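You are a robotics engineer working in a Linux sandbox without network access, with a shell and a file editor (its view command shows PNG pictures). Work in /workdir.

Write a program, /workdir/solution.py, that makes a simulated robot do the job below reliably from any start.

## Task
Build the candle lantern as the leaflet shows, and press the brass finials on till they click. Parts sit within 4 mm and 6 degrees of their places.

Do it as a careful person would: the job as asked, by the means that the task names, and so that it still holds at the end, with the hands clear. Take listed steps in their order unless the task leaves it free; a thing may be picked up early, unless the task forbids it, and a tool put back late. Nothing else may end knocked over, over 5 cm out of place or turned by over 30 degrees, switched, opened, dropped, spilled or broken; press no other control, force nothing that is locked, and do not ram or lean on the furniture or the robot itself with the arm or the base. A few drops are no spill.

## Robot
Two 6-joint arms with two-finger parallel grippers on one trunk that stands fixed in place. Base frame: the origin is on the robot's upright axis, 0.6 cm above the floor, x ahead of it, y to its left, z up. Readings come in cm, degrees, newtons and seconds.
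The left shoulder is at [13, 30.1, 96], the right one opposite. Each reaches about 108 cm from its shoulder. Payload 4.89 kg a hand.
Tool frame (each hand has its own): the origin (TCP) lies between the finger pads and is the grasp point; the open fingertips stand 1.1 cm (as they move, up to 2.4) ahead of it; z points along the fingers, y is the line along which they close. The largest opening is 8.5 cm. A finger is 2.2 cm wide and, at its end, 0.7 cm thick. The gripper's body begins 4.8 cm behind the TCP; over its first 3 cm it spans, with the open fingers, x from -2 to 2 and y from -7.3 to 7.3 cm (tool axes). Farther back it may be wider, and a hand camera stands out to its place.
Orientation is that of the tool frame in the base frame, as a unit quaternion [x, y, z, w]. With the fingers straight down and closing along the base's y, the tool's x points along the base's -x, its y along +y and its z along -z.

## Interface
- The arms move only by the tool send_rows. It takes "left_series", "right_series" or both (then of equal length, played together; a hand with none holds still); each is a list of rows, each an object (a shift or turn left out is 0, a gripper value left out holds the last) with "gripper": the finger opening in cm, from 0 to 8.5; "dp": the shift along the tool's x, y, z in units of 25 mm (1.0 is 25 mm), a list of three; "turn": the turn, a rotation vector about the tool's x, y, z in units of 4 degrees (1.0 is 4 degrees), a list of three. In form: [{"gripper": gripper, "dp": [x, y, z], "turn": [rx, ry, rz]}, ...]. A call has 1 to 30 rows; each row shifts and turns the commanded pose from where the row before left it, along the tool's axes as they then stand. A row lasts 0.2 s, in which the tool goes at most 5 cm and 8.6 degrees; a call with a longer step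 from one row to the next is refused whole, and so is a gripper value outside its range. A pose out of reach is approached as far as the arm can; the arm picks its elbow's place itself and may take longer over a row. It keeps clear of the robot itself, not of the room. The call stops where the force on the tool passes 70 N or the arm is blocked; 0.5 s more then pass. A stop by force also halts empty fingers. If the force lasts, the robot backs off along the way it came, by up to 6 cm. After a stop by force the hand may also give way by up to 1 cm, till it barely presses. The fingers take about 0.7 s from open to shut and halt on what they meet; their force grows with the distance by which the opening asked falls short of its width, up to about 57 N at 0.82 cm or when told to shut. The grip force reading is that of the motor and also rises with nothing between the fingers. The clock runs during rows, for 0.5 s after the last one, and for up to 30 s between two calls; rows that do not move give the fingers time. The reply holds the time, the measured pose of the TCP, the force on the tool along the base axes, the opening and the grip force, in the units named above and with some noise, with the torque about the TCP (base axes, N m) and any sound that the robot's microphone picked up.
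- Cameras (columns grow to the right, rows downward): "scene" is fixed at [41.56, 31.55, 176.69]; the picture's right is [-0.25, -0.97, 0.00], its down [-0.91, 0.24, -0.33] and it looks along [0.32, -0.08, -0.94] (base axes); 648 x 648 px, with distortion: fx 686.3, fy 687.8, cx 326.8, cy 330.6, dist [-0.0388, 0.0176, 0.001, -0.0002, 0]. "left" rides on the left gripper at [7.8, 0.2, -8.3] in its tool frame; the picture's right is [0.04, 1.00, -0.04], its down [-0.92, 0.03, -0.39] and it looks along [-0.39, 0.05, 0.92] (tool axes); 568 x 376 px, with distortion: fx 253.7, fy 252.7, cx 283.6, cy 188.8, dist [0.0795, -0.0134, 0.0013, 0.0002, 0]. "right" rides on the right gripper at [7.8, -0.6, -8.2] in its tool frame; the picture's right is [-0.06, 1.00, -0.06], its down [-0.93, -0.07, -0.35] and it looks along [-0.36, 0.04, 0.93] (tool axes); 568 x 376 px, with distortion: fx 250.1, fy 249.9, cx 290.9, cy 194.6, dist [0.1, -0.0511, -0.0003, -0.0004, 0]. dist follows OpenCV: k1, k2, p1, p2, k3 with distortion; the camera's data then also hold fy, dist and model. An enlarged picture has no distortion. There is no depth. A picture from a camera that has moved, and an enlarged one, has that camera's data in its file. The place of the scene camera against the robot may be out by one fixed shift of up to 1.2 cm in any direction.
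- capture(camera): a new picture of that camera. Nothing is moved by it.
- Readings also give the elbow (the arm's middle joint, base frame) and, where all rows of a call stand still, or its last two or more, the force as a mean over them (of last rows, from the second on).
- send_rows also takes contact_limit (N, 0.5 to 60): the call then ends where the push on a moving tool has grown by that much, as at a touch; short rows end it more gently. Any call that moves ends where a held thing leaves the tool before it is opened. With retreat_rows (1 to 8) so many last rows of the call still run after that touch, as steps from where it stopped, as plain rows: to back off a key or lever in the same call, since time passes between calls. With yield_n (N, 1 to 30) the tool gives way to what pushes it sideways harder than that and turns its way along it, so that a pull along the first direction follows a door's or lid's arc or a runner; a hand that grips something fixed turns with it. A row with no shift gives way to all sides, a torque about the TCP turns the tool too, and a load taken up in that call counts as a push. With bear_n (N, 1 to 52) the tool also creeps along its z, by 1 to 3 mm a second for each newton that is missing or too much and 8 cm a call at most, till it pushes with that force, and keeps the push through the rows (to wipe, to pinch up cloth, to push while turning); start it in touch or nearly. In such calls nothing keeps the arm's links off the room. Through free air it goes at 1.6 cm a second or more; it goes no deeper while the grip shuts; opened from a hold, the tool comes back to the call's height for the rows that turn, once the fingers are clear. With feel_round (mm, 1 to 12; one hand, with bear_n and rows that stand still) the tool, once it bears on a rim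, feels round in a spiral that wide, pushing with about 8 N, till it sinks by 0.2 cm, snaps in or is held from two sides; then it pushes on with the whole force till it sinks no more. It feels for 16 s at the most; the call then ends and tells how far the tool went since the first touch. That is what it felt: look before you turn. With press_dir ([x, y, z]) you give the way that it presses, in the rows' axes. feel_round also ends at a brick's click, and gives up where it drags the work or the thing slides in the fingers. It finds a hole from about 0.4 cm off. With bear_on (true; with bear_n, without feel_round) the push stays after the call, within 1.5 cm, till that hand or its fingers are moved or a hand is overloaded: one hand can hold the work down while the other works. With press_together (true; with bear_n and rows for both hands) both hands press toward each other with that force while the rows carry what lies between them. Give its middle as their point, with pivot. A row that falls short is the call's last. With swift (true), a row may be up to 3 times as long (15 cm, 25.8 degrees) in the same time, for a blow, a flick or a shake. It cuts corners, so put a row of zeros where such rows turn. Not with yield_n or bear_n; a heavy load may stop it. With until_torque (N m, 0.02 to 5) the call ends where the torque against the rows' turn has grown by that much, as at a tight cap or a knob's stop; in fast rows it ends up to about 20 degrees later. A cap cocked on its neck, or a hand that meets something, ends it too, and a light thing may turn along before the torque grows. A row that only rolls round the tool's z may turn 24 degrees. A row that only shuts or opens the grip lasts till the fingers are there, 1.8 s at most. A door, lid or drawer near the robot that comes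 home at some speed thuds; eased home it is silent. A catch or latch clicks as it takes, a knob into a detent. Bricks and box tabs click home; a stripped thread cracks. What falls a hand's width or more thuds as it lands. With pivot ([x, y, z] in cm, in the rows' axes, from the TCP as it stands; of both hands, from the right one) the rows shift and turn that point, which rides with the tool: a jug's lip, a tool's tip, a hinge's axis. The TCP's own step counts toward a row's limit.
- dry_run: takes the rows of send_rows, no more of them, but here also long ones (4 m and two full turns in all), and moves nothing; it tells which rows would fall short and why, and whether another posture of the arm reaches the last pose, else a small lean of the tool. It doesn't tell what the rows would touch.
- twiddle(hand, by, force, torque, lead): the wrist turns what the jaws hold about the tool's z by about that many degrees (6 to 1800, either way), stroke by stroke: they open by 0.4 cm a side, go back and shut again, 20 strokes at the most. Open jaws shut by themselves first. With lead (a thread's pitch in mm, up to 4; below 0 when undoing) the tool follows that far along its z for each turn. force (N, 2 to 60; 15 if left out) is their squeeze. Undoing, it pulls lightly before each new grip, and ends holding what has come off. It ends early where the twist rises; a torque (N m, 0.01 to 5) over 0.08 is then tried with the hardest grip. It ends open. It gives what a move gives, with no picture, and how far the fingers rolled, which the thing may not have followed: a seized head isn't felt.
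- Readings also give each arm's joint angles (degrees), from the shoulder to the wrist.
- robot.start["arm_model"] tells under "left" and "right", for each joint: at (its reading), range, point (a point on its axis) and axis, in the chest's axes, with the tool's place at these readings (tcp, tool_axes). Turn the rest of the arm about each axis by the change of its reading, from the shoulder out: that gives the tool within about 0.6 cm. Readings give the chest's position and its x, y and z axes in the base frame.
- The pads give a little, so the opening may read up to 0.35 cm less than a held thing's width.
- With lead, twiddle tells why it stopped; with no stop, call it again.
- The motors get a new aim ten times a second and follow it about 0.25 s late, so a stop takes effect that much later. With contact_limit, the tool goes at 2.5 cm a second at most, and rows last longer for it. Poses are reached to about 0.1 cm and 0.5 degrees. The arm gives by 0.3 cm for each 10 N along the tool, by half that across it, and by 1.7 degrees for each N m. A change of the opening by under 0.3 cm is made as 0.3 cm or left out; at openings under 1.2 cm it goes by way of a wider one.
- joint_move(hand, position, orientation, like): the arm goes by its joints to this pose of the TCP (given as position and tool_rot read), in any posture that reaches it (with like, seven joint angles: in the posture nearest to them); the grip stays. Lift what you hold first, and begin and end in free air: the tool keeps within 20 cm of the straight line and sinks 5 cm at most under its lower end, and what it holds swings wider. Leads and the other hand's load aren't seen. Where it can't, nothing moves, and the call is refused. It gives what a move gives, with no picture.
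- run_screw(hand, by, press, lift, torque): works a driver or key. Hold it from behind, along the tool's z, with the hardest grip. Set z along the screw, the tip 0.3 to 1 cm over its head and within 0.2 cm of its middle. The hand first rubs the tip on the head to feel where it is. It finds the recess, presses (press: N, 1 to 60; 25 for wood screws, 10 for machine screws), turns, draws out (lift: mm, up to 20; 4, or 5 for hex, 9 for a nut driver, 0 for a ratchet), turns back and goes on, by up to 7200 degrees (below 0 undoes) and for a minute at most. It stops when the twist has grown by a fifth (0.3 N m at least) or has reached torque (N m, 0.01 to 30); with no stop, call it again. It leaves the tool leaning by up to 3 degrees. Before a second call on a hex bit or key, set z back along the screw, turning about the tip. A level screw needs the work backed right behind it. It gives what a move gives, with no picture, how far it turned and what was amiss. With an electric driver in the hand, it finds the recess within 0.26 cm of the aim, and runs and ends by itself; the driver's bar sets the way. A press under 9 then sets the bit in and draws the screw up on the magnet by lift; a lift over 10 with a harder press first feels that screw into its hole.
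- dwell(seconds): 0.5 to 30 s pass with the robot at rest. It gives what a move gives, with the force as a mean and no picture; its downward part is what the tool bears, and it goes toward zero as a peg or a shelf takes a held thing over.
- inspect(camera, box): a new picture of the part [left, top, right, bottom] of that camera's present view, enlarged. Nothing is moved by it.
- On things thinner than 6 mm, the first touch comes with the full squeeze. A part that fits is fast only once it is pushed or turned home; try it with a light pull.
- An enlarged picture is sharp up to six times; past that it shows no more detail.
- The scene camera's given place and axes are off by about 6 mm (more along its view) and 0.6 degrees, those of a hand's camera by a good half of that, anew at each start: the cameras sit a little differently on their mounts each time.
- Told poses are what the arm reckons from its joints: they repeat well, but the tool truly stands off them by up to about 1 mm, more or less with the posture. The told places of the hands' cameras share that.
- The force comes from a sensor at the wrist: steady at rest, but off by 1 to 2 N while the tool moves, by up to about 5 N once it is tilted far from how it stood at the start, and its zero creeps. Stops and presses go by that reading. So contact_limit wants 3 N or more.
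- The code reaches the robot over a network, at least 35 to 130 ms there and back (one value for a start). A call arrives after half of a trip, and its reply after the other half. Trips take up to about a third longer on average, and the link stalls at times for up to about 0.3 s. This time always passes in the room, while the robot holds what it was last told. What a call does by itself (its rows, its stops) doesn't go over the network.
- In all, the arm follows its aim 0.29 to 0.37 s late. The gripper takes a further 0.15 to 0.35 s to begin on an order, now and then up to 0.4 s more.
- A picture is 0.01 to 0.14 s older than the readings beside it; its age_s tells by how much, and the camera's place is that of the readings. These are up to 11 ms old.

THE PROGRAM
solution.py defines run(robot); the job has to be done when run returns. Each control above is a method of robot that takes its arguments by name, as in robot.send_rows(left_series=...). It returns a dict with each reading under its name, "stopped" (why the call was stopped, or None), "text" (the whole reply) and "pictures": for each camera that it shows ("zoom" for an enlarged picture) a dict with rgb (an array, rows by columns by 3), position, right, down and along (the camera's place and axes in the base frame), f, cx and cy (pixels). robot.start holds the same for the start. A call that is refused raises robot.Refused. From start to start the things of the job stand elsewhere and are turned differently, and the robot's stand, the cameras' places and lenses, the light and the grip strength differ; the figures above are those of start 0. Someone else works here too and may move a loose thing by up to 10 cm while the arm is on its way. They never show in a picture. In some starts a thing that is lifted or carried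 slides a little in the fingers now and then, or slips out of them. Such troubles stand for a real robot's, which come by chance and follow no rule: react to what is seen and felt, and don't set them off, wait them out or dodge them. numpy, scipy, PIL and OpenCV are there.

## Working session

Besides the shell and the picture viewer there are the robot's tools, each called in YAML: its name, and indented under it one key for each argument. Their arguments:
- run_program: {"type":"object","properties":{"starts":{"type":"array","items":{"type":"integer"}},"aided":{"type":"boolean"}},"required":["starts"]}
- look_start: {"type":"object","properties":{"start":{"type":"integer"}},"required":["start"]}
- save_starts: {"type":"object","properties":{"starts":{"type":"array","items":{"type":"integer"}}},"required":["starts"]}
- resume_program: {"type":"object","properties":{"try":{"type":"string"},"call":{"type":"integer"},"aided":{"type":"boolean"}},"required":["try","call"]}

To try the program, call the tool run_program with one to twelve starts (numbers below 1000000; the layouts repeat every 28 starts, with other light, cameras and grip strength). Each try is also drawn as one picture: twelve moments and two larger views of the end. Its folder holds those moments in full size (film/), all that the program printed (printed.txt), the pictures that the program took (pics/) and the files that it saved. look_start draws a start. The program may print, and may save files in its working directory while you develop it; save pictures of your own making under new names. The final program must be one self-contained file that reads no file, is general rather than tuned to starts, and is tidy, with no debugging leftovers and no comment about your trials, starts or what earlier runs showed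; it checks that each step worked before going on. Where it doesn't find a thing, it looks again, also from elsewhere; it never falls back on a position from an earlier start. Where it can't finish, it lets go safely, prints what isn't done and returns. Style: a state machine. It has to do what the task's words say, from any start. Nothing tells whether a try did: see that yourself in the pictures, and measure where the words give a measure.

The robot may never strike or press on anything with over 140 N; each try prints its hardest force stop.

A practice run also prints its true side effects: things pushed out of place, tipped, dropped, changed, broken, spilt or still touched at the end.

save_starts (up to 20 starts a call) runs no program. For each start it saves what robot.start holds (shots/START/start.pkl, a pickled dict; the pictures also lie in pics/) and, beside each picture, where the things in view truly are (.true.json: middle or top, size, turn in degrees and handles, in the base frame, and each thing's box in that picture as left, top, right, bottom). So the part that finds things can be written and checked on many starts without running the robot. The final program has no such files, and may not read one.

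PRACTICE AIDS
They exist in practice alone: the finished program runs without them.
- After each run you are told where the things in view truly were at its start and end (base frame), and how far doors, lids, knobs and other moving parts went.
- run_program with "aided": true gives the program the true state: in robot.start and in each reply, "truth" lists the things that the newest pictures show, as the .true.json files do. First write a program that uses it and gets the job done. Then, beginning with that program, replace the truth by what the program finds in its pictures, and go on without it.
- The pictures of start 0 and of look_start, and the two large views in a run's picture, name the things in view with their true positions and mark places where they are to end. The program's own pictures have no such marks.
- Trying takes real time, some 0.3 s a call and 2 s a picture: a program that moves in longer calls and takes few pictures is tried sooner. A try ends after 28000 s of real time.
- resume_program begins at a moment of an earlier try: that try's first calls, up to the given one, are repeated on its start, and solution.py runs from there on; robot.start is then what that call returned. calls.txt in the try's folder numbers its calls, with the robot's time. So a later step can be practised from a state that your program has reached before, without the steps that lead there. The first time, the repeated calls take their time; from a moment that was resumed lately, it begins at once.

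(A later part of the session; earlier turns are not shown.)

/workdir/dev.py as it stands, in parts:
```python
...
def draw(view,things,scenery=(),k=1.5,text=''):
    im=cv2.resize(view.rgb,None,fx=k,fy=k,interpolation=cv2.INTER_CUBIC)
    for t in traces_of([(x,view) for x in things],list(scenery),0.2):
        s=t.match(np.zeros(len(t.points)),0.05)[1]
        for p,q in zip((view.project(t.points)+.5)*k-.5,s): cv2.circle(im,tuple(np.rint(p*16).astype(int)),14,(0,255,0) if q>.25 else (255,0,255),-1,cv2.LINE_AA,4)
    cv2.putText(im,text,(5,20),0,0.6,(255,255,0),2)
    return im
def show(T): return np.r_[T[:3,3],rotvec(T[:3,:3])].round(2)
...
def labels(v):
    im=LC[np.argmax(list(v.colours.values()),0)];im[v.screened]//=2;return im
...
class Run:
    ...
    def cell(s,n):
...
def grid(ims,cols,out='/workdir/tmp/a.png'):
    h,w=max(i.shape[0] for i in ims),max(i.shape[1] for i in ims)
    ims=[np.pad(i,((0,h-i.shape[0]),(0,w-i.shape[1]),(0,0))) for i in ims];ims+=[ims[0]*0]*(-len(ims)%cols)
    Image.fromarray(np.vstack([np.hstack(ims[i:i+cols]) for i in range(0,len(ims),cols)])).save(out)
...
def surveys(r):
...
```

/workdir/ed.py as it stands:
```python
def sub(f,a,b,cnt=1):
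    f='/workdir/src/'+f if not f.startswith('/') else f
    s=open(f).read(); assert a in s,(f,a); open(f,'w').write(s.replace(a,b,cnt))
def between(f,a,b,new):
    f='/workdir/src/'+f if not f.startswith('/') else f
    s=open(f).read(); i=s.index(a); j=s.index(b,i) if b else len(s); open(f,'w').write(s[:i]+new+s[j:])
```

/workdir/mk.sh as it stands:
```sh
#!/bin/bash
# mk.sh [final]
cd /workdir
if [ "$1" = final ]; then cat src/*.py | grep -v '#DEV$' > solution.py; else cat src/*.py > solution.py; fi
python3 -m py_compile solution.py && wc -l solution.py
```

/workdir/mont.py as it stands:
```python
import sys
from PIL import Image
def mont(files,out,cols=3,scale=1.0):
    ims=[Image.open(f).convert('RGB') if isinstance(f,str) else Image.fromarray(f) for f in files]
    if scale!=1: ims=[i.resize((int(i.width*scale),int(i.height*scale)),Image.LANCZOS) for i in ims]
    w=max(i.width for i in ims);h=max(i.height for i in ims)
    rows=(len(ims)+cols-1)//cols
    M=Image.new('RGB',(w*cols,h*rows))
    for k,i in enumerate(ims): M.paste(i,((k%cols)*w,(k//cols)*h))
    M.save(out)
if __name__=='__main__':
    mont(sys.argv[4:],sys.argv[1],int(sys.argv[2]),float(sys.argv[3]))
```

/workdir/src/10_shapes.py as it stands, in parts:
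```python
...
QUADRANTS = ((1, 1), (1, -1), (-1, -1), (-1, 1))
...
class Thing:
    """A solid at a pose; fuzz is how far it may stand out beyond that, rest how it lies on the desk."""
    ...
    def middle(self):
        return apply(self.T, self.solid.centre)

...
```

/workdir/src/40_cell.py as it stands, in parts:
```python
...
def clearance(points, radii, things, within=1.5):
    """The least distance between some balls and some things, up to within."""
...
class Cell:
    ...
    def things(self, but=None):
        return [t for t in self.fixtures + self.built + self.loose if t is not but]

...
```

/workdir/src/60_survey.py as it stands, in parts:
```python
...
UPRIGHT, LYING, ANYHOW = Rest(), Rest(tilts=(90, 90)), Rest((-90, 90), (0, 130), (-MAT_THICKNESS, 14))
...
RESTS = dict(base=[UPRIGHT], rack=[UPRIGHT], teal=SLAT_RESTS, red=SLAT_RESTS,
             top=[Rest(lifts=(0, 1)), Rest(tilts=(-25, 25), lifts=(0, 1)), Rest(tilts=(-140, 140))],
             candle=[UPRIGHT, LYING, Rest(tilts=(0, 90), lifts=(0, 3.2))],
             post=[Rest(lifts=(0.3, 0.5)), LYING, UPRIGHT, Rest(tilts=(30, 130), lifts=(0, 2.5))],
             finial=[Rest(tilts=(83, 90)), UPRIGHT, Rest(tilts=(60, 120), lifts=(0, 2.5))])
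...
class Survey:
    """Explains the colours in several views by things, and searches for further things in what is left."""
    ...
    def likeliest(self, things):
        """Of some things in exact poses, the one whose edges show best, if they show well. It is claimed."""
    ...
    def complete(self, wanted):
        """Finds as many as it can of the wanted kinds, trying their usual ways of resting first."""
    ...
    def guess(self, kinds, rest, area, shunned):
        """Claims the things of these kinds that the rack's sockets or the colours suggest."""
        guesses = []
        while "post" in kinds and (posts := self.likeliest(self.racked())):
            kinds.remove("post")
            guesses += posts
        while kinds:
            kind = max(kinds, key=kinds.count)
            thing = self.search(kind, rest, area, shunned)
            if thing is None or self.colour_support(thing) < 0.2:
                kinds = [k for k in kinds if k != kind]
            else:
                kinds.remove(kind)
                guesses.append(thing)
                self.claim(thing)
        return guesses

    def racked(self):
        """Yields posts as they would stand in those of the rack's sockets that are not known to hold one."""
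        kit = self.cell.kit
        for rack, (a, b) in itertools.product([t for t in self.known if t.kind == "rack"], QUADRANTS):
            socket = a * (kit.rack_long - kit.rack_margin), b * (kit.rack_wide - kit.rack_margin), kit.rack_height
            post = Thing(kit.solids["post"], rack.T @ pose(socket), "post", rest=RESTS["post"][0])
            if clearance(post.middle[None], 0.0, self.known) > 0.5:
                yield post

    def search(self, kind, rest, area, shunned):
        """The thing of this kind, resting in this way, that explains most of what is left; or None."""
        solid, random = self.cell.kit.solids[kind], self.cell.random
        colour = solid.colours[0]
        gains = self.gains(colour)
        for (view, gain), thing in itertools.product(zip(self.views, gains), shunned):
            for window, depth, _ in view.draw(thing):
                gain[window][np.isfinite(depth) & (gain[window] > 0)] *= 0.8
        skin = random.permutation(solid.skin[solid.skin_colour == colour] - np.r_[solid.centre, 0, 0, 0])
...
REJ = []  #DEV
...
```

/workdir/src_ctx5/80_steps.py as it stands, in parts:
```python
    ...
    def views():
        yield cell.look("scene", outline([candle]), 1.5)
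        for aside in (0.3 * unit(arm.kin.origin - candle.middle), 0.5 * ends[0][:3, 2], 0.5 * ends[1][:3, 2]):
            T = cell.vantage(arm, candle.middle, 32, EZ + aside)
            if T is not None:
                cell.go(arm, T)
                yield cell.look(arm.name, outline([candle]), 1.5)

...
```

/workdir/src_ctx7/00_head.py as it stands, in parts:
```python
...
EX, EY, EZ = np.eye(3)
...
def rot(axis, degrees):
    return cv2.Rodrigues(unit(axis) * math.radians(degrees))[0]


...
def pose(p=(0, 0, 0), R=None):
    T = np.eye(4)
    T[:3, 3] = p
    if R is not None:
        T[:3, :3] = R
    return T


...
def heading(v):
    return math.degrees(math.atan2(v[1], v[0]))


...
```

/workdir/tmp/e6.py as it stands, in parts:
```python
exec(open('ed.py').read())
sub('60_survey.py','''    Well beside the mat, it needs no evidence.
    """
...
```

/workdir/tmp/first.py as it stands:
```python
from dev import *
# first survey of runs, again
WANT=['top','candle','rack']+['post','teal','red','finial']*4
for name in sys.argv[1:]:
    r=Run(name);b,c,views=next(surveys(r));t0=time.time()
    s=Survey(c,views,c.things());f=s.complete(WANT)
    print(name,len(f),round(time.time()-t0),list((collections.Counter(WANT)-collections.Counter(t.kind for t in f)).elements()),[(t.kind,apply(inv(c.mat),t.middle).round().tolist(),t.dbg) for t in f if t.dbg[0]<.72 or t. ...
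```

```bash
cd /workdir && cat src/80_steps.py
```

```text
# ---------------------------------------------------------------- looking at the work

SURVEY_POINTS = ((-4, 52), (-3, 28), (-8, 14), (-10, 0), (-8, -14), (-3, -28), (-4, -52))
SEARCHES = ((0.25, 0.15), (0.5, 0.25, 0.15), (1.2, 0.5, 0.2), (2.5, 1.2, 0.5, 0.2))


def look_at_leaflet(cell, attempt):
    """Views of the space behind the mat; from the second attempt on, a hand also looks from nearer."""
    views = [cell.look("scene", cell.patch((9, 30), (-24, 24), 24), 0)] + [cell.look(hand) for hand in HANDS]
    if attempt:
        arm = cell.arms[HANDS[attempt % 2]]
        direction = cell.mat[:3, :3] @ (-1, 0.1 * attempt * arm.kin.side, 0.8)
        T = cell.vantage(arm, apply(cell.mat, (21, 0, 13)), 45, direction)
        if T is not None:
            cell.go(arm, T)
            views.insert(0, cell.look(arm.name))
            cell.park(arm)
    return views


def look_around(cell, attempt):
    """Views of the mat and of what flanks it, from the hands and the scene camera; each attempt from other sides."""
    views, left, right = [], *cell.arms.values()
    direction = EZ + 0.5 * (attempt > 0) * rot(EZ, 100 * attempt) @ EX
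    for arm, order in ((left, SURVEY_POINTS), (right, SURVEY_POINTS[::-1])):
        for x, y in order:
            point, flank = apply(cell.mat, (x, y, 0)), abs(y) > FLANK
            if min(left, right, key=lambda a: np.linalg.norm(point - a.kin.origin)) is arm:
                T = cell.vantage(arm, point, 46 if flank or attempt % 3 == 2 else 36,
                                 EZ - 0.6 * np.sign(y) * cell.mat[:3, 1] if flank else direction)
                if T is not None:
                    cell.go(arm, T)
                    views.append(cell.look(arm.name))
        cell.park(arm)
    return views + [cell.look("scene", cell.patch((-26, 20), (y - 22, y + 22), 0), 0) for y in (-32, 0, 32)]


def lantern_play(cell, shift=0.4, turn=2.0):
    return Play(cell.built, (shift, shift, 0.05), (0, 0, turn), cell.base.T)


def lantern_support(cell, views, scenery):
    scores = np.array([edge_support(thing, views, scenery) for thing in cell.built])
    return scores[:, 0] @ scores[:, 1] / (scores[:, 1].sum() + 10)


def put_lantern(cell, T):
    change = T @ inv(cell.base.T)
    for thing in cell.built:
        thing.T = change @ thing.T


def find_lantern(cell, views):
    """Finds what has been built so far, also if it has been moved."""
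    before = cell.base.T
    fit(list(itertools.product(cell.built, views)), [lantern_play(cell)], cell.things(), (0.6, 0.25))
    if lantern_support(cell, views, cell.things()) > 0.6:
        return
    put_lantern(cell, before)
    found = Survey(cell, views, cell.fixtures + [t for t in cell.loose if t.kind == "top"]).complete(["base"])
    if not found:
        raise Setback("the lantern is not where it was")
    turn = wrap(heading(found[0].T[:3, 0]) - heading(before[:3, 0]), 90)
    put_lantern(cell, pose(np.r_[found[0].T[:2, 3], before[2, 3]], rot(EZ, turn) @ before[:3, :3]))


def lodged(cell, steps):
    """Parts as they would be had they dropped into one of the next places, or got stuck on the way in."""
    return [Thing(cell.kit.solids[step.kind], shifted(cell.base.T @ step.seat, rise * EZ), step.kind, rest=ANYHOW)
            for step in steps if step.kind == steps[0].kind for rise in np.arange(0, step.lead + 0.5, 0.4)]


def take_stock(cell, steps, attempt):
    """Finds the lantern, the loose parts for these steps, and what stands around them."""
    views = look_around(cell, attempt)
    find_lantern(cell, views)
    survey = Survey(cell, views, cell.things())
    for part in cell.loose:
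        survey.settle(part)
    kept = [part for part in cell.loose if survey.confirms(part)]
    spare = steps[:1] if attempt > 3 else []  # in case something else has been taken for the next part
    wanted = (collections.Counter([step.kind for step in steps + spare] + ["rack"])
              - collections.Counter(t.kind for t in kept + cell.fixtures))
    inside = survey.likeliest(lodged(cell, steps)) if cell.fields and steps and wanted[steps[0].kind] else []
    found = survey.complete(list((wanted - collections.Counter(t.kind for t in inside)).elements()))
    if not cell.fields:
        survey.adjust(kept + found, cell.onlookers)
        cell.corrections["scene"] = inv(views[-1].told) @ views[-1].T
        cell.ground = [slab(cell, *DESK, (-40, -MAT_THICKNESS)), slab(cell, *measure_mat(survey), (-2, 0))]
    cell.fields = map_surroundings(survey, FLANK + 4 * attempt)
    cell.fixtures += [t for t in found if t.kind == "rack"]
    cell.loose = kept + inside + [t for t in found if t.kind != "rack"]
    LOG.say('stock', len(kept), [(t.kind, apply(inv(cell.mat), t.middle).round(1).tolist(), t.dbg) for t in found], REJ); REJ.clear()  #DEV
    for part in list(cell.loose):
        troublesome = attempt > 0 and part in found or attempt > 1 and part.kind == steps[0].kind
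        if part not in inside and (troublesome or part.rest is ANYHOW or fitness(part, views, cell.things()) < 0.7):
            look_closer(cell, part)
        if part.kind == "candle" and part in found:
            find_wick(cell, part)


def close_views(cell, part, asides):
    """Yields enlarged views of a part, taken by the nearer hand from above and so much aside."""
    arm = min(cell.arms.values(), key=lambda a: np.linalg.norm(part.middle - a.kin.origin))
    for aside in asides:
        T = cell.vantage(arm, part.middle, 32, EZ + aside)
        if T is not None:
            cell.go(arm, T)
            yield cell.look(arm.name, outline([part]), 1.5)


def look_closer(cell, part):
    """Fits a loose part anew, as seen from close by and from three sides; forgets it if it is none after all."""
    views = list(close_views(cell, part, [0.6 * rot(EZ, yaw) @ EX for yaw in (80, 180, 280)]))
    seen = part.at(part.T)
    support = Survey(cell, views, cell.things(but=part)).settle(seen)
    LOG.say('closer', part.kind, len(views), support, sixD(inv(cell.mat) @ seen.T))  #DEV
    if support > 0.7:
        part.T, part.rest = seen.T, seen.rest
    elif support < least_support(cell, part) - 0.07 and len(views) > 1:
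        cell.loose.remove(part)


def wick_evidence(cell, view, candle, end):
    """Above 0 if the view shows a thin stub at the upper end of the candle posed so, below 0 if it shows none."""
    heights = cell.kit.candle_height + np.linspace(0.3, 0.75, 6)
    stub = apply(end, np.outer(heights, EZ))
    pixels = view.project(stub)
    stub = stub[view.shows(pixels) & ~view.hidden(stub, [candle]) & (sample(view.rgb, pixels[None])[0].min(1) < 248)]
    if len(stub) < 3 or view.hidden(apply(end, turned([(0.6, z) for z in heights], 8)), cell.things(candle)).any():
        return 0.0
    pixels_per_cm = view.f / np.linalg.norm(stub[0] - view.T[:3, 3])
    disc = cv2.getStructuringElement(cv2.MORPH_ELLIPSE, (round(0.4 * pixels_per_cm) | 1,) * 2)
    grey = np.log(cv2.GaussianBlur(view.rgb.mean(2, dtype=np.float32), (0, 0), 1) + 10)
    ridges = cv2.morphologyEx(grey, cv2.MORPH_CLOSE, disc) - cv2.morphologyEx(grey, cv2.MORPH_OPEN, disc)
    contrast = np.median(sample(cv2.dilate(ridges, disc), view.project(stub)[None]))
    LOG.say('wick', view.camera, contrast)  #DEV
    return float(np.clip(contrast - 0.06, -0.03, 0.2))


def find_wick(cell, candle):
    """Turns the candle's pose end for end if the wick is not at its upper end."""
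    ends = candle.T, candle.T @ pose(cell.kit.candle_height * EZ, rot(EY, 180))
    asides = -0.3 * EX, 0.5 * ends[0][:3, 2], 0.5 * ends[1][:3, 2]
    lead = 0.03 * candle.T[2, 2]  # it is unlikely to stand on its wick
    for view in itertools.chain([cell.look("scene", outline([candle]), 1.5)], close_views(cell, candle, asides)):
        lead += wick_evidence(cell, view, candle, ends[0]) - wick_evidence(cell, view, candle, ends[1])
        if abs(lead) > 0.05:
            break
    candle.T = ends[0] if lead >= 0 else ends[1]


def without_spin(part, before):
    """A round part's pose, turned about its own axis no more than the pose before."""
    if part.kind not in ROUND:
        return part.T
    return pose(part.T[:3, 3], turn_onto(before[:3, 2], part.T[:3, 2]) @ before[:3, :3])


def refit(part, play, views, scenery, searches):
    """Fits a part where it is expected; wider searches follow while the fit is not good. Returns its support."""
    expected, best, pose_of_best = part.T, -1.0, None
    for reaches in searches:
        part.T = expected
        fit([(part, view) for view in views], [play()], scenery, reaches)
        support = fitness(part, views, scenery)
        LOG.say('  refit', part.kind, reaches[0], *[edge_support(part, [v], scenery) for v in views], sixD(inv(expected) @ without_spin(part, expected)))  #DEV
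        if support > best + 0.04:
            best, pose_of_best = support, without_spin(part, expected)
        if best > 0.78:
            break
    part.T = pose_of_best
    return best


def sight_part(cell, arm, part):
    """Measures a loose part with the camera of the hand that is about to pick it."""
    survey = Survey(cell, [cell.look(arm.name, outline([part]), 1.5)], cell.things(but=part))
    seen, other = part.at(part.T), part.at(part.T)
    support = refit(seen, lambda: resting_play(seen), survey.views, survey.known, SEARCHES[:3])
    if support < 0.86 and survey.colour_support(seen) > 0 and (better := survey.settle(other) - 0.05) > support:
        support, seen = better, other
    LOG.say('  colour', support, survey.colour_support(seen))  #DEV
    if support < 0.85 and support + 0.3 * survey.colour_support(seen) < 0.8:
        raise Setback(f"the {NAMES[part.kind]} is not where it was")
    part.T, part.rest = without_spin(seen, part.T), seen.rest


def sight_lantern(cell, arm, extra, lantern):
    """Views from both hands of the lantern (if given) and one more thing; all is placed as this hand sees it."""
    marks = Thing(pads(round(arm.width, 2)), arm.at)
    views = [cell.look(hand.name, outline([extra, marks] + lantern), 1.5) for hand in (arm, cell.other(arm))]
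    for view in views:
        view.screens = [Thing(t.solid, t.T, fuzz=-0.03) for t in view.screens if not t.kind]
    plays = [Play(views[1:], 0.2, 0.03)] + ([lantern_play(cell)] if lantern else [])
    scenery = cell.things() + [extra]
    for reaches in SEARCHES[1:]:
        fit(list(itertools.product(lantern or [marks], views)), plays, scenery, reaches)
        LOG.say('  lantern', *[float(lantern_support(cell, [v], scenery)) for v in views], 'pads', *[edge_support(marks, [v], scenery) for v in views], *[(p.used * p.sigma)[[0, 1, 2, 5]] * (1, 1, 1, 57) for p in plays])  #DEV
        if not lantern or lantern_support(cell, views, scenery) > 0.6:
            return views
    raise Setback("the lantern is not where it was")


def sight_load(cell, arm, at_lantern):
    """Measures how the part sits in the fingers."""
    load = arm.load
    held = load.at(arm.at @ load.T)
    views = sight_lantern(cell, arm, held, cell.built if at_lantern else [])
    contact = arm.at @ pose((fingertip(arm.width) - 0.7) * EZ)
    turn = (3 if load.kind in ROUND + ("top",) else 0.7, 6, 1.5)
    if refit(held, lambda: Play([held], (0.4, 0.08, 0.4), turn, contact), views, cell.things(), SEARCHES) < 0.5:
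        raise Setback(f"the {NAMES[load.kind]} is not seen in the fingers")
    load.T = inv(arm.at) @ held.T


def sight_seated(cell, arm, step):
    """The part of a step as it is seen on the lantern; if it does not show from here, the hand looks from elsewhere."""
    part = Thing(cell.kit.solids[step.kind], cell.base.T @ step.seat, step.kind, rest=ANYHOW)
    for direction in (None, (-0.5, 0.4, 1), (-0.5, -0.4, 1)):
        if direction and (T := cell.vantage(arm, part.middle, 30, cell.base.T[:3, :3] @ direction)) is not None:
            cell.go(arm, T)
        views = sight_lantern(cell, arm, part, cell.built)
        part.T = cell.base.T @ step.seat
        if refit(part, lambda: Play([part], (0.12, 0.12, 0.6), 2), views, cell.things(), SEARCHES[:3]) > 0.67:
            return part
    raise Setback(f"the {NAMES[step.kind]} is not seen in its place")


def is_seated(part, seat):
    return any(alike(seat @ turn, without_spin(part, seat), 0.35, 5) for turn in symmetries(part.kind))


# ---------------------------------------------------------------- handling the parts

TOUCH, HARDEST_PRESS = 6.0, 55.0  # N


def creep(arm, T, step=0.45, limit=TOUCH):
    """Goes straight to T, slowly and only as far as the first touch. Returns how far short of T that came."""
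    touched = arm.follow(line(arm.aim, T, step, 3) + [T], contact_limit=limit)
    return gap(arm.at, T)[0] if touched else 0.0


def glide(arm, T, step=1.2):
    stopped = arm.follow(line(arm.aim, T, step, 4) + [T])
    if stopped:
        raise Setback(stopped)


def insert(arm, T):
    """Lowers the load till the tool is at T; where the load meets a rim, the tool feels round for the way in."""
    creep(arm, T)
    for _ in range(2):
        if arm.at[2, 3] - T[2, 3] > 0.45:
            arm.follow([arm.aim] * 2, bear_n=10, feel_round=3, press_dir=(-arm.at[2, :3]).round(4).tolist())
            arm.aim = arm.at.copy()


def close_on(arm, T, grip, part):
    """Goes in from the standoff and shuts the fingers on a part."""
    glide(arm, standoff(T, grip))
    if creep(arm, T) > 0.25:
        glide(arm, standoff(T, grip))
        raise Setback(f"the fingers touched something on their way to the {NAMES[part.kind]}")
    opening = arm.opening
    if abs(arm.grip(grip.width - 0.55 if part.kind == "candle" else max(grip.width - 0.9, 0)) + 0.08 - grip.width) > 0.3:
        arm.grip(opening)
        glide(arm, standoff(T, grip))
        raise Setback(f"the fingers did not close on the {NAMES[part.kind]}")


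def let_go(arm, grip, opening):
    arm.grip(opening)
    glide(arm, arm.kin.nearest(standoff(arm.aim, grip)), 1.0)


def lift_clear(cell, arm):
    """Feels its way straight up, till the hand is above all parts."""
    arm.aim = arm.at.copy()
    rise = cell.table + 22 - arm.at[2, 3]
    if rise > 0.5:
        arm.follow(arm.climb(arm.aim, rise)[1:], contact_limit=2.5 * TOUCH)


def push_along(cell, arm, start, end):
    """Lowers the shut fingertips to start, feels its way to end and draws them back."""
    cell.go(arm, shifted(start, 4 * EZ), 0)
    if creep(arm, start):
        glide(arm, shifted(arm.aim, 0.4 * EZ))
    creep(arm, shifted(end, (arm.aim[2, 3] - end[2, 3]) * EZ), 0.3)
    glide(arm, shifted(arm.aim, unit(start[:3, 3] - end[:3, 3])))
    lift_clear(cell, arm)


def set_down(cell, arm):
    """Lowers the load onto a bare place till it touches, however it sits in the fingers, and lets go."""
    load, things = arm.load, cell.obstacles(arm)
    turns = [arm.at[:3, :3]] + [tool_down(yaw) for yaw in range(0, 360, 45)]
    for place, R in itertools.product(bare_places(cell, load.kind), turns):
        T = resting(load.solid, R @ load.T[:3, :3], place + 5 * EZ) @ inv(load.T)
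        if (cell.room(arm, shifted(T, -5 * EZ), arm.width, things) > -0.3
                and cell.route(arm, arm.aim, T, arm.width, things, load)):
            cell.travel(arm, T)
            break
    creep(arm, shifted(arm.aim, (cell.table - MAT_THICKNESS - arm.aim[2, 3]) * EZ))
    arm.load = None
    arm.grip(arm.width + 2)
    lift_clear(cell, arm)


def press_pose(cell, finial, whim):
    """An arm and a tool pose in which the shut fingertips just touch a finial's crown, as upright as can be."""
    crown, options = apply(finial.T, cell.kit.finial_height * EZ), []
    for arm in cell.arms.values():
        outward = heading(crown - arm.kin.origin)
        for lean, side, roll in itertools.product(range(0, 41, 5), (0, -25, 25), (0, 90, -90, 180)):
            R = tool_down(outward + side + roll, lean, outward + side)
            edge = -unit(R[2] * (1, 1, 0)) * (PAD_HALF - 0.1, PAD_THICK - 0.1, 0) * min(lean / 15, 1)
            T = pose(crown - R @ (edge + fingertip(0) * EZ), R)
            strain = arm.kin.strain(np.array([T, shifted(T, 2.5 * EZ)])).max()
            options.append((strain + lean + 0.1 * gap(arm.at, T)[0] + whim * cell.random.random(), arm, T))
    for cost, arm, T in sorted(options, key=lambda option: option[0]):
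        if cost < np.inf and cell.room(arm, shifted(T, -0.5 * EZ), 0, cell.things(but=finial)) > 0.3:
            return arm, T
    raise Setback("no hand can press this finial")


def press_home(arm, T):
    """Pushes straight down from above T, harder and harder till it clicks."""
    above = shifted(T, 1.0 * EZ)
    glide(arm, above)
    arm.follow([above] * 2)
    zero, clicks = arm.force, arm.clicks
    way = unit(-EZ - 0.5 * T[2, 2] * T[:3, 2])  # the arm gives most along the tool
    creep(arm, shifted(T, -1.2 * EZ), 0.3)
    for _ in range(14):
        push = arm.force - zero
        LOG.say('press', push, arm.at[:3, 3] - T[:3, 3])  #DEV
        if arm.clicks > clicks or push[2] > HARDEST_PRESS or gap(arm.at, T)[0] > 0.7:
            break
        deeper = shifted(arm.aim, 0.35 * way + 0.01 * push * (1, 1, 0))
        arm.follow(line(arm.aim, deeper, 0.2) + [deeper] * 2, contact_limit=4 * TOUCH)
    glide(arm, arm.kin.nearest(shifted(T, 2.5 * EZ)))
```

```bash
cd /workdir && cat dev.py && ./py tmp/first.py 025_start41
```

```text
import glob,pickle,sys,time,json,os
for _f in sorted(glob.glob('/workdir/src/*.py')): exec(compile(open(_f).read(),_f,'exec'))
from PIL import Image
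from rect import hcat,vcat,loadpic
from mont import mont
np.set_printoptions(precision=3,suppress=True,linewidth=170)
def draw(view,things,scenery=(),k=1.5,text=''):
    im=cv2.resize(view.rgb,None,fx=k,fy=k,interpolation=cv2.INTER_CUBIC)
    for t in traces_of([(x,view) for x in things],list(scenery),0.2):
        s=t.match(np.zeros(len(t.points)),0.05)[1]
        for p,q in zip((view.project(t.points)+.5)*k-.5,s): cv2.circle(im,tuple(np.rint(p*16).astype(int)),14,(0,255,0) if q>.25 else (255,0,255),-1,cv2.LINE_AA,4)
    cv2.putText(im,text,(5,20),0,0.6,(255,255,0),2)
    return im
def show(T): return np.r_[T[:3,3],rotvec(T[:3,:3])].round(2)
from scipy.spatial import cKDTree
class Dims:
    "dev: free part sizes"
    def __init__(s,things,kind,names,scale):
        s.things,s.kind,s.names,s.scale=things,kind,names,scale;s.used=np.zeros(len(names));s.build()
    def solid(s):
        k=Kit.__new__(Kit);k.scale=s.scale
        for n,v in Kit.SIZES.items(): setattr(k,n,v*s.scale)
        return k.slat(s.kind) if s.kind in('teal','red') else getattr(k,s.kind)()
    def build(s):
        so=s.solid()
        for t in s.things:t.solid=so
        s.alt=[]
        for n in s.names:
            Kit.SIZES[n]+=1e-5;s.alt.append(cKDTree(s.solid().edges[:,:3]));Kit.SIZES[n]-=1e-5
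    def slope(s,tr):
        J=np.zeros((len(tr.points),len(s.names)))
        if any(tr.thing is t for t in s.things):
            x=apply(inv(tr.thing.T),tr.points);pl=tr.pull@tr.thing.T[:3,:3]
            for k,a in enumerate(s.alt):
                d,i=a.query(x);J[:,k]=np.where(d<1e-3,((a.data[i]-x)*pl).sum(1)/1e-5*0.2,0)
        return J
    def move(s,step):
        s.used+=step
        for n,d in zip(s.names,step):Kit.SIZES[n]+=d*0.2
        s.build()
    def __str__(s): return ', '.join(f'{n}={Kit.SIZES[n]:.3f}' for n in s.names)
def shotview(s,cam='scene'):
    p=dict(pickle.load(open(f'shots/{s}/start.pkl','rb'))['pictures'][cam])
    K=np.array([[p['f'],0,p['cx']],[0,p['fy'],p['cy']],[0,0,1]]);K2=K.copy();K2[1,1]=p['f']
    p['rgb']=cv2.undistort(p['rgb'],K,np.array(p['dist']),None,K2);return View(p,cam,np.eye(4))
class FakeRobot:
    class Refused(Exception): pass
    def __init__(s,start): s.start=start
SURV=[0,1,2,3,4,5,6,7,8,37,10,11,12,13,14,15,16,17,57]
def survey_log(s):
    "-> cell (calibrated), {tag:[views]}"
    f=sorted(glob.glob(f'/workdir/runs/00[89]_start{s}/log.pkl')+glob.glob(f'/workdir/runs/010_start{s}/log.pkl'))[0]
    L=pickle.load(open(f,'rb'));cell=Cell(FakeRobot(L['start']));cell.kit=Kit(L['scale']);cell.corrections=L['corrections']
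    set_base(cell,Thing(cell.kit.solids['base'],L['base'],'base'));V={}
    for tag,cam,png,f,c,told,st in L['views']:
        v=View(dict(rgb=cv2.imdecode(png,1),f=f,cx=c[0],cy=c[1],position=told[:3,3],right=told[:3,0],down=told[:3,1],along=told[:3,2]),cam,cell.corrections[cam])
        for n,a in cell.arms.items():
            a.at,a.joints,a.width=st[n];a.aim=a.at.copy();v.screens+=cell.body(a)[:1 if n==cam else None]
        V.setdefault(tag,[]).append(v)
    for v in [V['cal'][1],V['onlook'][0],V['onlook'][-1]]: learn_tint(cell,v)
    for vs in V.values():
        for v in vs: v.mat_tint=cell.mat_tints[v.camera]
    return cell,V
LC=np.array([(190,190,170),(120,60,20),(0,160,170),(220,0,0),(80,30,90),(130,170,255),(255,255,255),(255,190,0),(0,255,0),(0,0,0),(255,0,255)],np.uint8)
def labels(v):
    im=LC[np.argmax(list(v.colours.values()),0)];im[v.screened]//=2;return im
def truth(s): return json.load(open(f'/workdir/shots/{s}/pics/000_scene.true.json'))['things']
def found_cell(s):
    L=pickle.load(open(f'/workdir/tmp/cell{s}.pkl','rb'));cell=Cell(FakeRobot(L['start']));cell.kit=Kit(L['scale'])
    set_base(cell,Thing(cell.kit.solids['base'],L['base'],'base'))
    found,LT,tiers,F,m=pickle.load(open(f'/workdir/tmp/found{s}.pkl','rb'))
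    th=[Thing(cell.kit.solids[k],T,k,rest=fixrest(r)) for k,T,r in found]
    cell.fixtures=[t for t in th if t.kind=='rack']+[Thing(Solid([(block((-21,21),(0,29.7),(-.2,0)),"")],spacing=.8),LT,'leaflet')]
    cell.loose=[t for t in th if t.kind!='rack']
    for d in F:
        f=Field.__new__(Field);f.__dict__=d;cell.fields.append(f)
    cell.ground=[slab(cell,*DESK,(-40,-MAT_THICKNESS)),slab(cell,*m,(-2,0))]
    return cell,tiers
def fixrest(r):
    if r[2][1]>10: return ANYHOW
    return Rest((r[0],r[0]) if np.isscalar(r[0]) else r[0],r[1],r[2])
class Run:
    def __init__(s,name):
        s.dir=sorted(glob.glob(f'/workdir/runs/{name}' if isinstance(name,str) else f'/workdir/runs/*_start{name}'))[-1]
        s.L=pickle.load(open(s.dir+'/log.pkl','rb'));s.V={v[0]:v for v in s.L['views']};s.kit=Kit(s.L['scale'])
    def cell(s,n):
        L=s.L;cell=Cell(FakeRobot(L['start']));cell.kit=s.kit;cell.mat=L['mat'];cell.corrections=dict(L['corrections']);cell.mat_tints=L['tints']
        cell.ground=[Thing(Solid([(g,'')],spacing=20),cell.mat) for g in L['ground']]
        for d in L['fields']:
            f=Field.__new__(Field);f.__dict__=d;cell.fields.append(f)
        v=s.V[max(k for k in s.V if k<=n)]
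        sol=dict(s.kit.solids,leaflet=Solid([(block((-21,21),(0,29.7),(-.2,0)),"")],spacing=.8))
        cell.fixtures,cell.built,cell.loose=[[Thing(sol[k],T.copy(),k,rest=r and fixrest(r)) for k,T,r in g] for g in v[9]]
        for nm,a in cell.arms.items(): a.at,a.joints,a.width=v[8][nm];a.aim=a.at.copy()
        return cell
    def view(s,n):
        _,cam,png,f,c,told,T,tint,*_=s.V[n];cell=s.cell(n)
        v=View(dict(rgb=cv2.imdecode(png,1),f=f,cx=c[0],cy=c[1],position=told[:3,3],right=told[:3,0],down=told[:3,1],along=told[:3,2]),cam,inv(told)@T,s.L['tints'].get(cam))
        for nm,a in cell.arms.items(): v.screens+=cell.body(a)[:1 if nm==cam else None]
        return v
    def replay(s,n):
        "cell at view n whose look() hands out the logged views from n on"
        cell=s.cell(n);it=iter(sorted(k for k in s.V if k>=n));cell.seen=[]
        def look(cam,*a):
            v=next(v for v in map(s.view,it) if v.camera==cam);cell.seen.append(v);return v
        cell.look=look;return cell
    def pics(s,ns,cols=3,k=1.0,over=True,out='/workdir/tmp/a.png'):
        ims=[]
        for n in ns:
            c=s.cell(n);v=s.view(n);im=draw(v,c.things() if over else [],c.things(),k*(1 if v.camera!='scene' else 376/648),f'{n} {v.camera}')
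            ims.append(im)
        grid(ims,cols,out)
def grid(ims,cols,out='/workdir/tmp/a.png'):
    h,w=max(i.shape[0] for i in ims),max(i.shape[1] for i in ims)
    ims=[np.pad(i,((0,h-i.shape[0]),(0,w-i.shape[1]),(0,0))) for i in ims];ims+=[ims[0]*0]*(-len(ims)%cols)
    Image.fromarray(np.vstack([np.hstack(ims[i:i+cols]) for i in range(0,len(ims),cols)])).save(out)
def events(r,state):
    "(call no of last view, kind) of the refits in a state"
    out={};st=None
    for l in open(r.dir+'/log.txt'):
        w=l.split()
        if len(w)>3 and w[3]=='cpu': st=w[2]
        if len(w)>3 and w[2]=='refit' and st==state: out[int(w[0])]=w[3]
    return out.items()
def surveys(r):
    "(cell, views) of each survey of a run"
    a=None
    for l in open(r.dir+'/log.txt'):
        w=l.split()
        if len(w)>3 and w[2]=='SURVEY': a=int(w[0])
        if len(w)>3 and w[2]=='stock':
            b=int(w[0]);yield b,r.cell(b),[r.view(n) for n in r.V if a<n<=b]
025_start41 18 26 ['rack'] [] {'rack': 8}
```

```bash
cd /workdir && cat > tmp/rk.py <<'E'
from dev import *
WANT=['top','candle','rack']+['post','teal','red','finial']*4
r=Run('025_start41');b,c,views=next(surveys(r))
s=Survey(c,views,c.things());f=s.complete(WANT)
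print(REJ)
posts=[t for t in f if t.kind=='post']
for t in posts: print(show(inv(c.mat)@t.T))
k=c.kit;print(k.rack_long,k.rack_wide,k.rack_margin,k.rack_height)
grid([draw(v,f,f,1) for v in views[1:3]]+[labels(v) for v in views[1:3]],2)
E
./py tmp/rk.py; grep -n "def rack" -A14 src/10_shapes.py; grep stock runs/025_start41/log.txt | cut -c1-1500
```

```text
[('rack', (0.28, 494, 0.41, False)), ('rack', (0.31, 494, 0.45, False)), ('rack', (0.33, 505, 0.5, False)), ('rack', (0.25, 516, 0.39, False)), ('rack', (0.6, 572, 0.69, False)), ('rack', (0.31, 413, 0.5, False)), ('rack', (0.6, 576, 0.64, False)), ('rack', (0.33, 465, 0.54, False))]
[ -2.37  23.57   2.12   0.39   0.03 -89.93]
[ 3.98 23.54  2.16  0.22 -0.41 -0.56]
[ -2.41  29.41   2.17   0.27   0.01 -89.74]
[ 3.75 29.28  2.39 -0.05  0.29  0.28]
5.644680949746648 5.312047965208006 2.419148978462849 2.116755356154993
145:    def rack(self):
146-        return Solid([(block((-self.rack_long, self.rack_long), (-self.rack_wide, self.rack_wide),
147-                             (0, self.rack_height)), "pine")], spacing=0.4)
148-
149-    def base(self):
150-        plate = np.vstack([square(self.base_half, 0), square(self.base_half, -self.base_height)])
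151-        ring = turned([(self.ring_out, -0.1), (self.ring_out, self.ring_height)], 40)
152-        marks = [(square(self.socket, 0, a * self.pitch, b * self.pitch), EZ) for a, b in QUADRANTS]
153-        return Solid([(plate, "wood"), (ring, "brass")], marks + [(circle(self.ring_in, self.ring_height, 40), EZ)], 0.4)
154-
155-    def post(self):
156-        half, top, tip, bevel = self.post_half, self.post_height, self.post_height + self.peg_length, self.flare
157-        rib = np.vstack([block((self.groove, half), (self.groove, half), (0, top - 2 * bevel)),
158-                         block((self.groove + bevel, half), (self.groove + bevel, half), (top,))])
159-        tenon = np.vstack([square(self.tenon, 0), square(self.tenon, 1.6 * bevel - self.tenon_length),
37 54 stock 0 [('top', [-13.6, -15.6, 4.5], (0.87, 1408, 0.87, False)), ('candle', [-19.8, 26.6, 3.9], (0.68, 428, 0.27, False)), ('post', [-2.4, 23.5, 6.8], (0.74, 1134, 0.51, False)), ('post', [3.9, 23.5, 6.8], (0.78, 1131, 0.41, False)), ('post', [-2.4, 29.3, 6.8], (0.8, 843, 0.36, False)), ('post', [3.9, 29.3, 6.9], (0.76, 951, 0.33, False)), ('teal', [-0.3, -29.1, 2.2], (0.9, 661, 0.77, False)), ('red', [3.0, -29.1, 2.3], (0.89, 675, 0.74, False)), ('teal', [-7.0, -29.1, 2.3], (0.87, 654, 0.76, False)), ('red', [-10.1, 25.2, 2.3], (0.92, 906, 0.71, False)), ('teal', [-13.7, 26.2, 2.3], (0.93, 773, 0.61, False)), ('red', [6.3, -29.1, 2.3], (0.89, 639, 0.72, False)), ('teal', [-10.3, -29.1, 2.2], (0.89, 633, 0.78, False)), ('red', [-3.4, -30.4, 2.3], (0.88, 617, 0.78, False)), ('finial', [-4.4, 13.9, 1.1], (0.97, 451, 0.82, False)), ('finial', [-11.9, 4.4, 1.1], (0.92, 451, 0.82, False)), ('finial', [-20.1, 12.9, 1.1], (0.94, 421, 0.8, False)), ('finial', [0.7, 34.0, 1.3], (0.84, 182, 0.71, False))] [('rack',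 (0.41, 645, 0.42, False)), ('rack', (0.36, 583, 0.41, False)), ('rack', (0.34, 497, 0.43, False)), ('rack', (0.32, 465, 0.38, False)), ('rack', (0.56, 618, 0.52, False)), ('rack', (0.44, 632, 0.51, False)), ('rack', (0.51, 618, 0.53, False)), ('rack', (0.45, 627, 0.55, False))]
73 146 stock 18 [('rack', [0.8, 26.4, 1.0], (0.79, 569, 0.4, False))] []
101 225 stock 15 [('finial', [44.5, -14.8, 0.6], (0.82, 34, 0.82, False))] [('post', (0.79, 1265, 0.15, False)), ('post', (0.76, 1458, 0.09, False)), ('finial', (0.57, 280, -0.06, False)), ('post', (0.32, 470, 0.18, False)), ('post', (0.24, 407, 0.23, False)), ('post', (0.33, 406, 0.18, False)), ('post', (0.19, 426, 0.21, False)), ('post', (0.43, 902, 0.25, False)), ('post', (0.21, 446, -0.16, True)), ('post', (0.35, 348, 0.19, False)), ('post', (0.27, 354, 0.27, False)), ('post', (0.32, 725, 0.24, False)), ('post', (0.41, 813, 0.25, False)), ('post', (0.3, 661, 0.16, True)), ('post', (0.26, 636, 0.32, False)), ('post', (0.22, 300, 0.81, False))]
136 327 stock 15 [('post', [-2.4, 29.3, 6.8], (0.77, 1016, 0.27, False)), ('post', [3.9, 29.3, 6.8], (0.77, 1035, 0.24, False)), ('finial', [0.9, 34.0, 1.0], (0.85, 385, 0.64, False))] [('finial', (0.0, 0, 0.0, False))]
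197 471 stock 18 [] []
252 599 stock 17 [] [('post', (0.8, 1060, 0.18, False)), ('post', (0.16, 980, 0.2, False)), ('post', (0.22, 855, 0.22, False)), ('post', (0.38, 966, 0.2, False)), ('post', (0.18, 1025, 0.2, False)), ('post', (0.26, 447, 0.91, False)), ('post', (0.35, 483, 0.77, False)), ('post', (0.25, 858, -0.14, False)), ('post', (0.28, 831, 0.17, False)), ('post', (1.0, 15, 0.24, False)), ('post', (0.27, 565, -0.19, False)), ('post', (0.16, 929, 0.19, False)), ('post', (0.33, 373, 0.9, False)), ('post', (0.33, 204, 0.7, False)), ('post', (0.42, 1168, 0.26, False))]
292 701 stock 17 [('post', [3.9, 23.4, 6.9], (0.79, 1961, 0.37, False))] []
```

View /workdir/tmp/a.png

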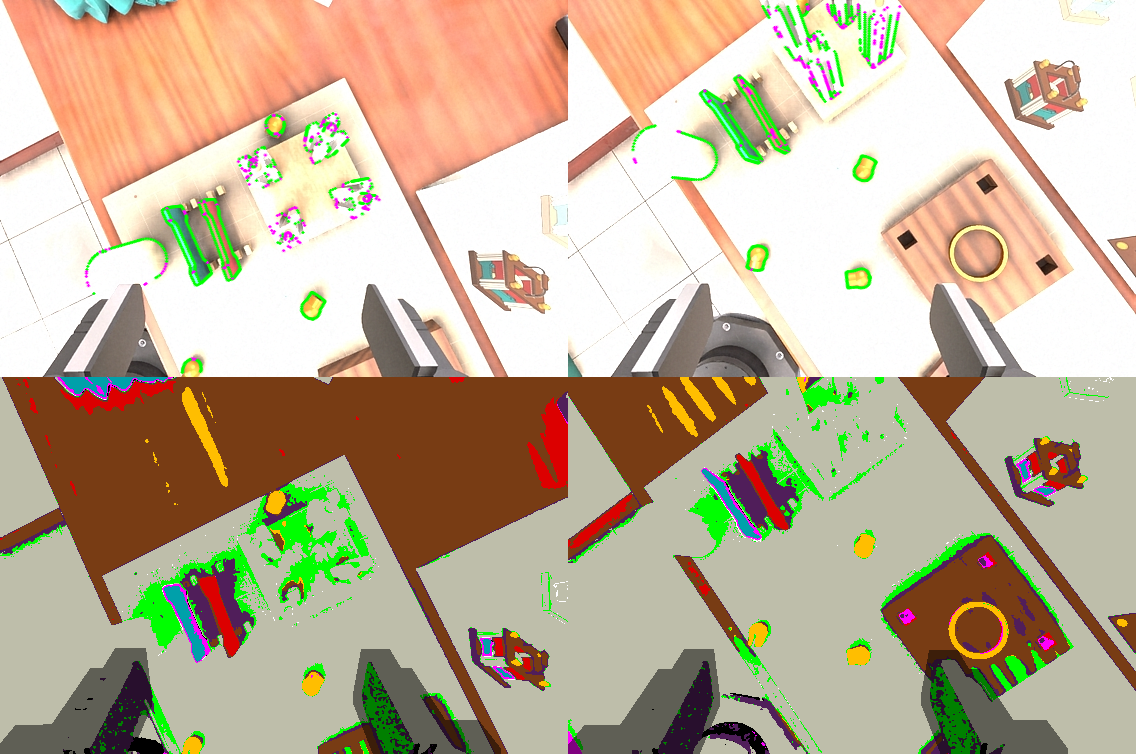

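```bash
cd /workdir && cp -r src src_ctx8 && cat > tmp/e.py <<'E'
exec(open('ed.py').read())
sub('60_survey.py','''        while "post" in kinds and (posts := self.likeliest(self.racked())):
            kinds.remove("post")
            guesses += posts
''','''        while kinds and (things := self.likeliest(self.racked(kinds[0]))):
            kinds.pop(0)
            guesses += things
''')
between('60_survey.py','    def racked(self):','    def search(self','''    def racked(self, kind):
        """Yields posts as they would stand in the rack's free sockets, or racks as they would hold a standing post."""
        kit = self.cell.kit
        for thing, (a, b) in itertools.product(self.known, QUADRANTS):
            x, y = a * (kit.rack_long - kit.rack_margin), b * (kit.rack_wide - kit.rack_margin)
            if (kind, thing.kind) == ("post", "rack"):
                post = Thing(kit.solids[kind], thing.T @ pose((x, y, kit.rack_height)), kind, rest=RESTS[kind][0])
                if clearance(post.middle[None], 0.0, self.known) > 0.5:
                    yield post
            for yaw in (0, 90) if (kind, thing.kind) == ("rack", "post") and thing.T[2, 2] > 0.99 else ():
                foot = pose(np.r_[thing.T[:2, 3], self.cell.table], rot(EZ, heading(thing.T[:3, 0]) + yaw))
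                yield Thing(kit.solids[kind], foot @ pose((x, y, 0)), kind, rest=UPRIGHT)

''')
E
python3 tmp/e.py && grep -n "def racked" -B3 -A18 src/60_survey.py && sed -i 's/^r=Run/LOG.say=lambda *a: a[0]=="likeliest" and len(a)>1 and print(a)\nr=Run/' tmp/rk.py && ./py tmp/rk.py
```

```text
122-                self.claim(thing)
123-        return guesses
124-
125:    def racked(self, kind):
126-        """Yields posts as they would stand in the rack's free sockets, or racks as they would hold a standing post."""
127-        kit = self.cell.kit
128-        for thing, (a, b) in itertools.product(self.known, QUADRANTS):
129-            x, y = a * (kit.rack_long - kit.rack_margin), b * (kit.rack_wide - kit.rack_margin)
130-            if (kind, thing.kind) == ("post", "rack"):
131-                post = Thing(kit.solids[kind], thing.T @ pose((x, y, kit.rack_height)), kind, rest=RESTS[kind][0])
132-                if clearance(post.middle[None], 0.0, self.known) > 0.5:
133-                    yield post
134-            for yaw in (0, 90) if (kind, thing.kind) == ("rack", "post") and thing.T[2, 2] > 0.99 else ():
135-                foot = pose(np.r_[thing.T[:2, 3], self.cell.table], rot(EZ, heading(thing.T[:3, 0]) + yaw))
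136-                yield Thing(kit.solids[kind], foot @ pose((x, y, 0)), kind, rest=UPRIGHT)
137-
138-    def search(self, kind, rest, area, shunned):
139-        """The thing of this kind, resting in this way, that explains most of what is left; or None."""
140-        solid, random = self.cell.kit.solids[kind], self.cell.random
141-        colour = solid.colours[0]
142-        gains = self.gains(colour)
143-        for (view, gain), thing in itertools.product(zip(self.views, gains), shunned):
('likeliest', (0.6644025364227139, 0.61542692950666), (0.8254033780899073, 0.7074199382667661), (0.8268428162598639, 0.7076147947900474), (0.8267324590244689, 0.7071133531318837))
[]
[ -2.37  23.57   2.12   0.39   0.03 -89.93]
[ 3.98 23.54  2.16  0.22 -0.41 -0.56]
[ -2.41  29.41   2.17   0.27   0.01 -89.74]
[ 3.75 29.28  2.39 -0.05  0.29  0.28]
5.644680949746648 5.312047965208006 2.419148978462849 2.116755356154993
```

```bash
cd /workdir && (./py tmp/first.py 025_start34 025_start35 025_start38 025_start40 031_start126 & ./py tmp/first.py 025_start42 025_start43 025_start44 025_start45 031_start114; wait) && ./mk.sh
```

```text
2717 solution.pyTraceback (most recent call last):
  File "/workdir/tmp/first.py", line 5, in <module>
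    r=Run(name);b,c,views=next(surveys(r));t0=time.time()
  File "/workdir/dev.py", line 85, in __init__
    s.L=pickle.load(open(s.dir+'/log.pkl','rb'));s.V={v[0]:v for v in s.L['views']};s.kit=Kit(s.L['scale'])
                    ~~~~^^^^^^^^^^^^^^^^^^^^^^^
FileNotFoundError: [Errno 2] No such file or directory: '/workdir/runs/025_start42/log.pkl'
Traceback (most recent call last):
  File "/workdir/tmp/first.py", line 5, in <module>
    r=Run(name);b,c,views=next(surveys(r));t0=time.time()
  File "/workdir/dev.py", line 85, in __init__
    s.L=pickle.load(open(s.dir+'/log.pkl','rb'));s.V={v[0]:v for v in s.L['views']};s.kit=Kit(s.L['scale'])
                    ~~~~^^^^^^^^^^^^^^^^^^^^^^^
FileNotFoundError: [Errno 2] No such file or directory: '/workdir/runs/025_start34/log.pkl'
```

```bash
cd /workdir && ls runs/02[45]_*/log.pkl runs/03*/log.pkl | cut -d/ -f2 | tr '\n' ' '; (./py tmp/first.py 025_start35 030_start63 030_start97 031_start126 & ./py tmp/first.py 025_start44 031_start65 031_start114 030_start58; wait)
```

```text
024_start30 025_start28 025_start32 025_start35 025_start36 025_start41 025_start44 030_start56 030_start58 030_start63 030_start97 031_start114 031_start126 031_start65 031_start85 025_start35 19 26 [] [] {}
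025_start44 19 30 [] [] {}
030_start63 19 27 [] [] {}
031_start65 19 31 [] [] {}
030_start97 19 22 [] [] {}
031_start114 19 22 [] [] {}
031_start126 19 21 [] [('post', [4.0, 29.0, 6.0], (0.91, 635, 0.21, False))] {}
030_start58 19 33 [] [('candle', [-4.0, 14.0, 4.0], (0.67, 776, 0.63, False)), ('post', [4.0, 30.0, 7.0], (0.64, 823, 0.52, False)), ('post', [4.0, 24.0, 8.0], (0.71, 892, 0.53, False)), ('finial', [-17.0, 27.0, 1.0], (0.7, 321, 0.55, False))] {'post': 1}
```

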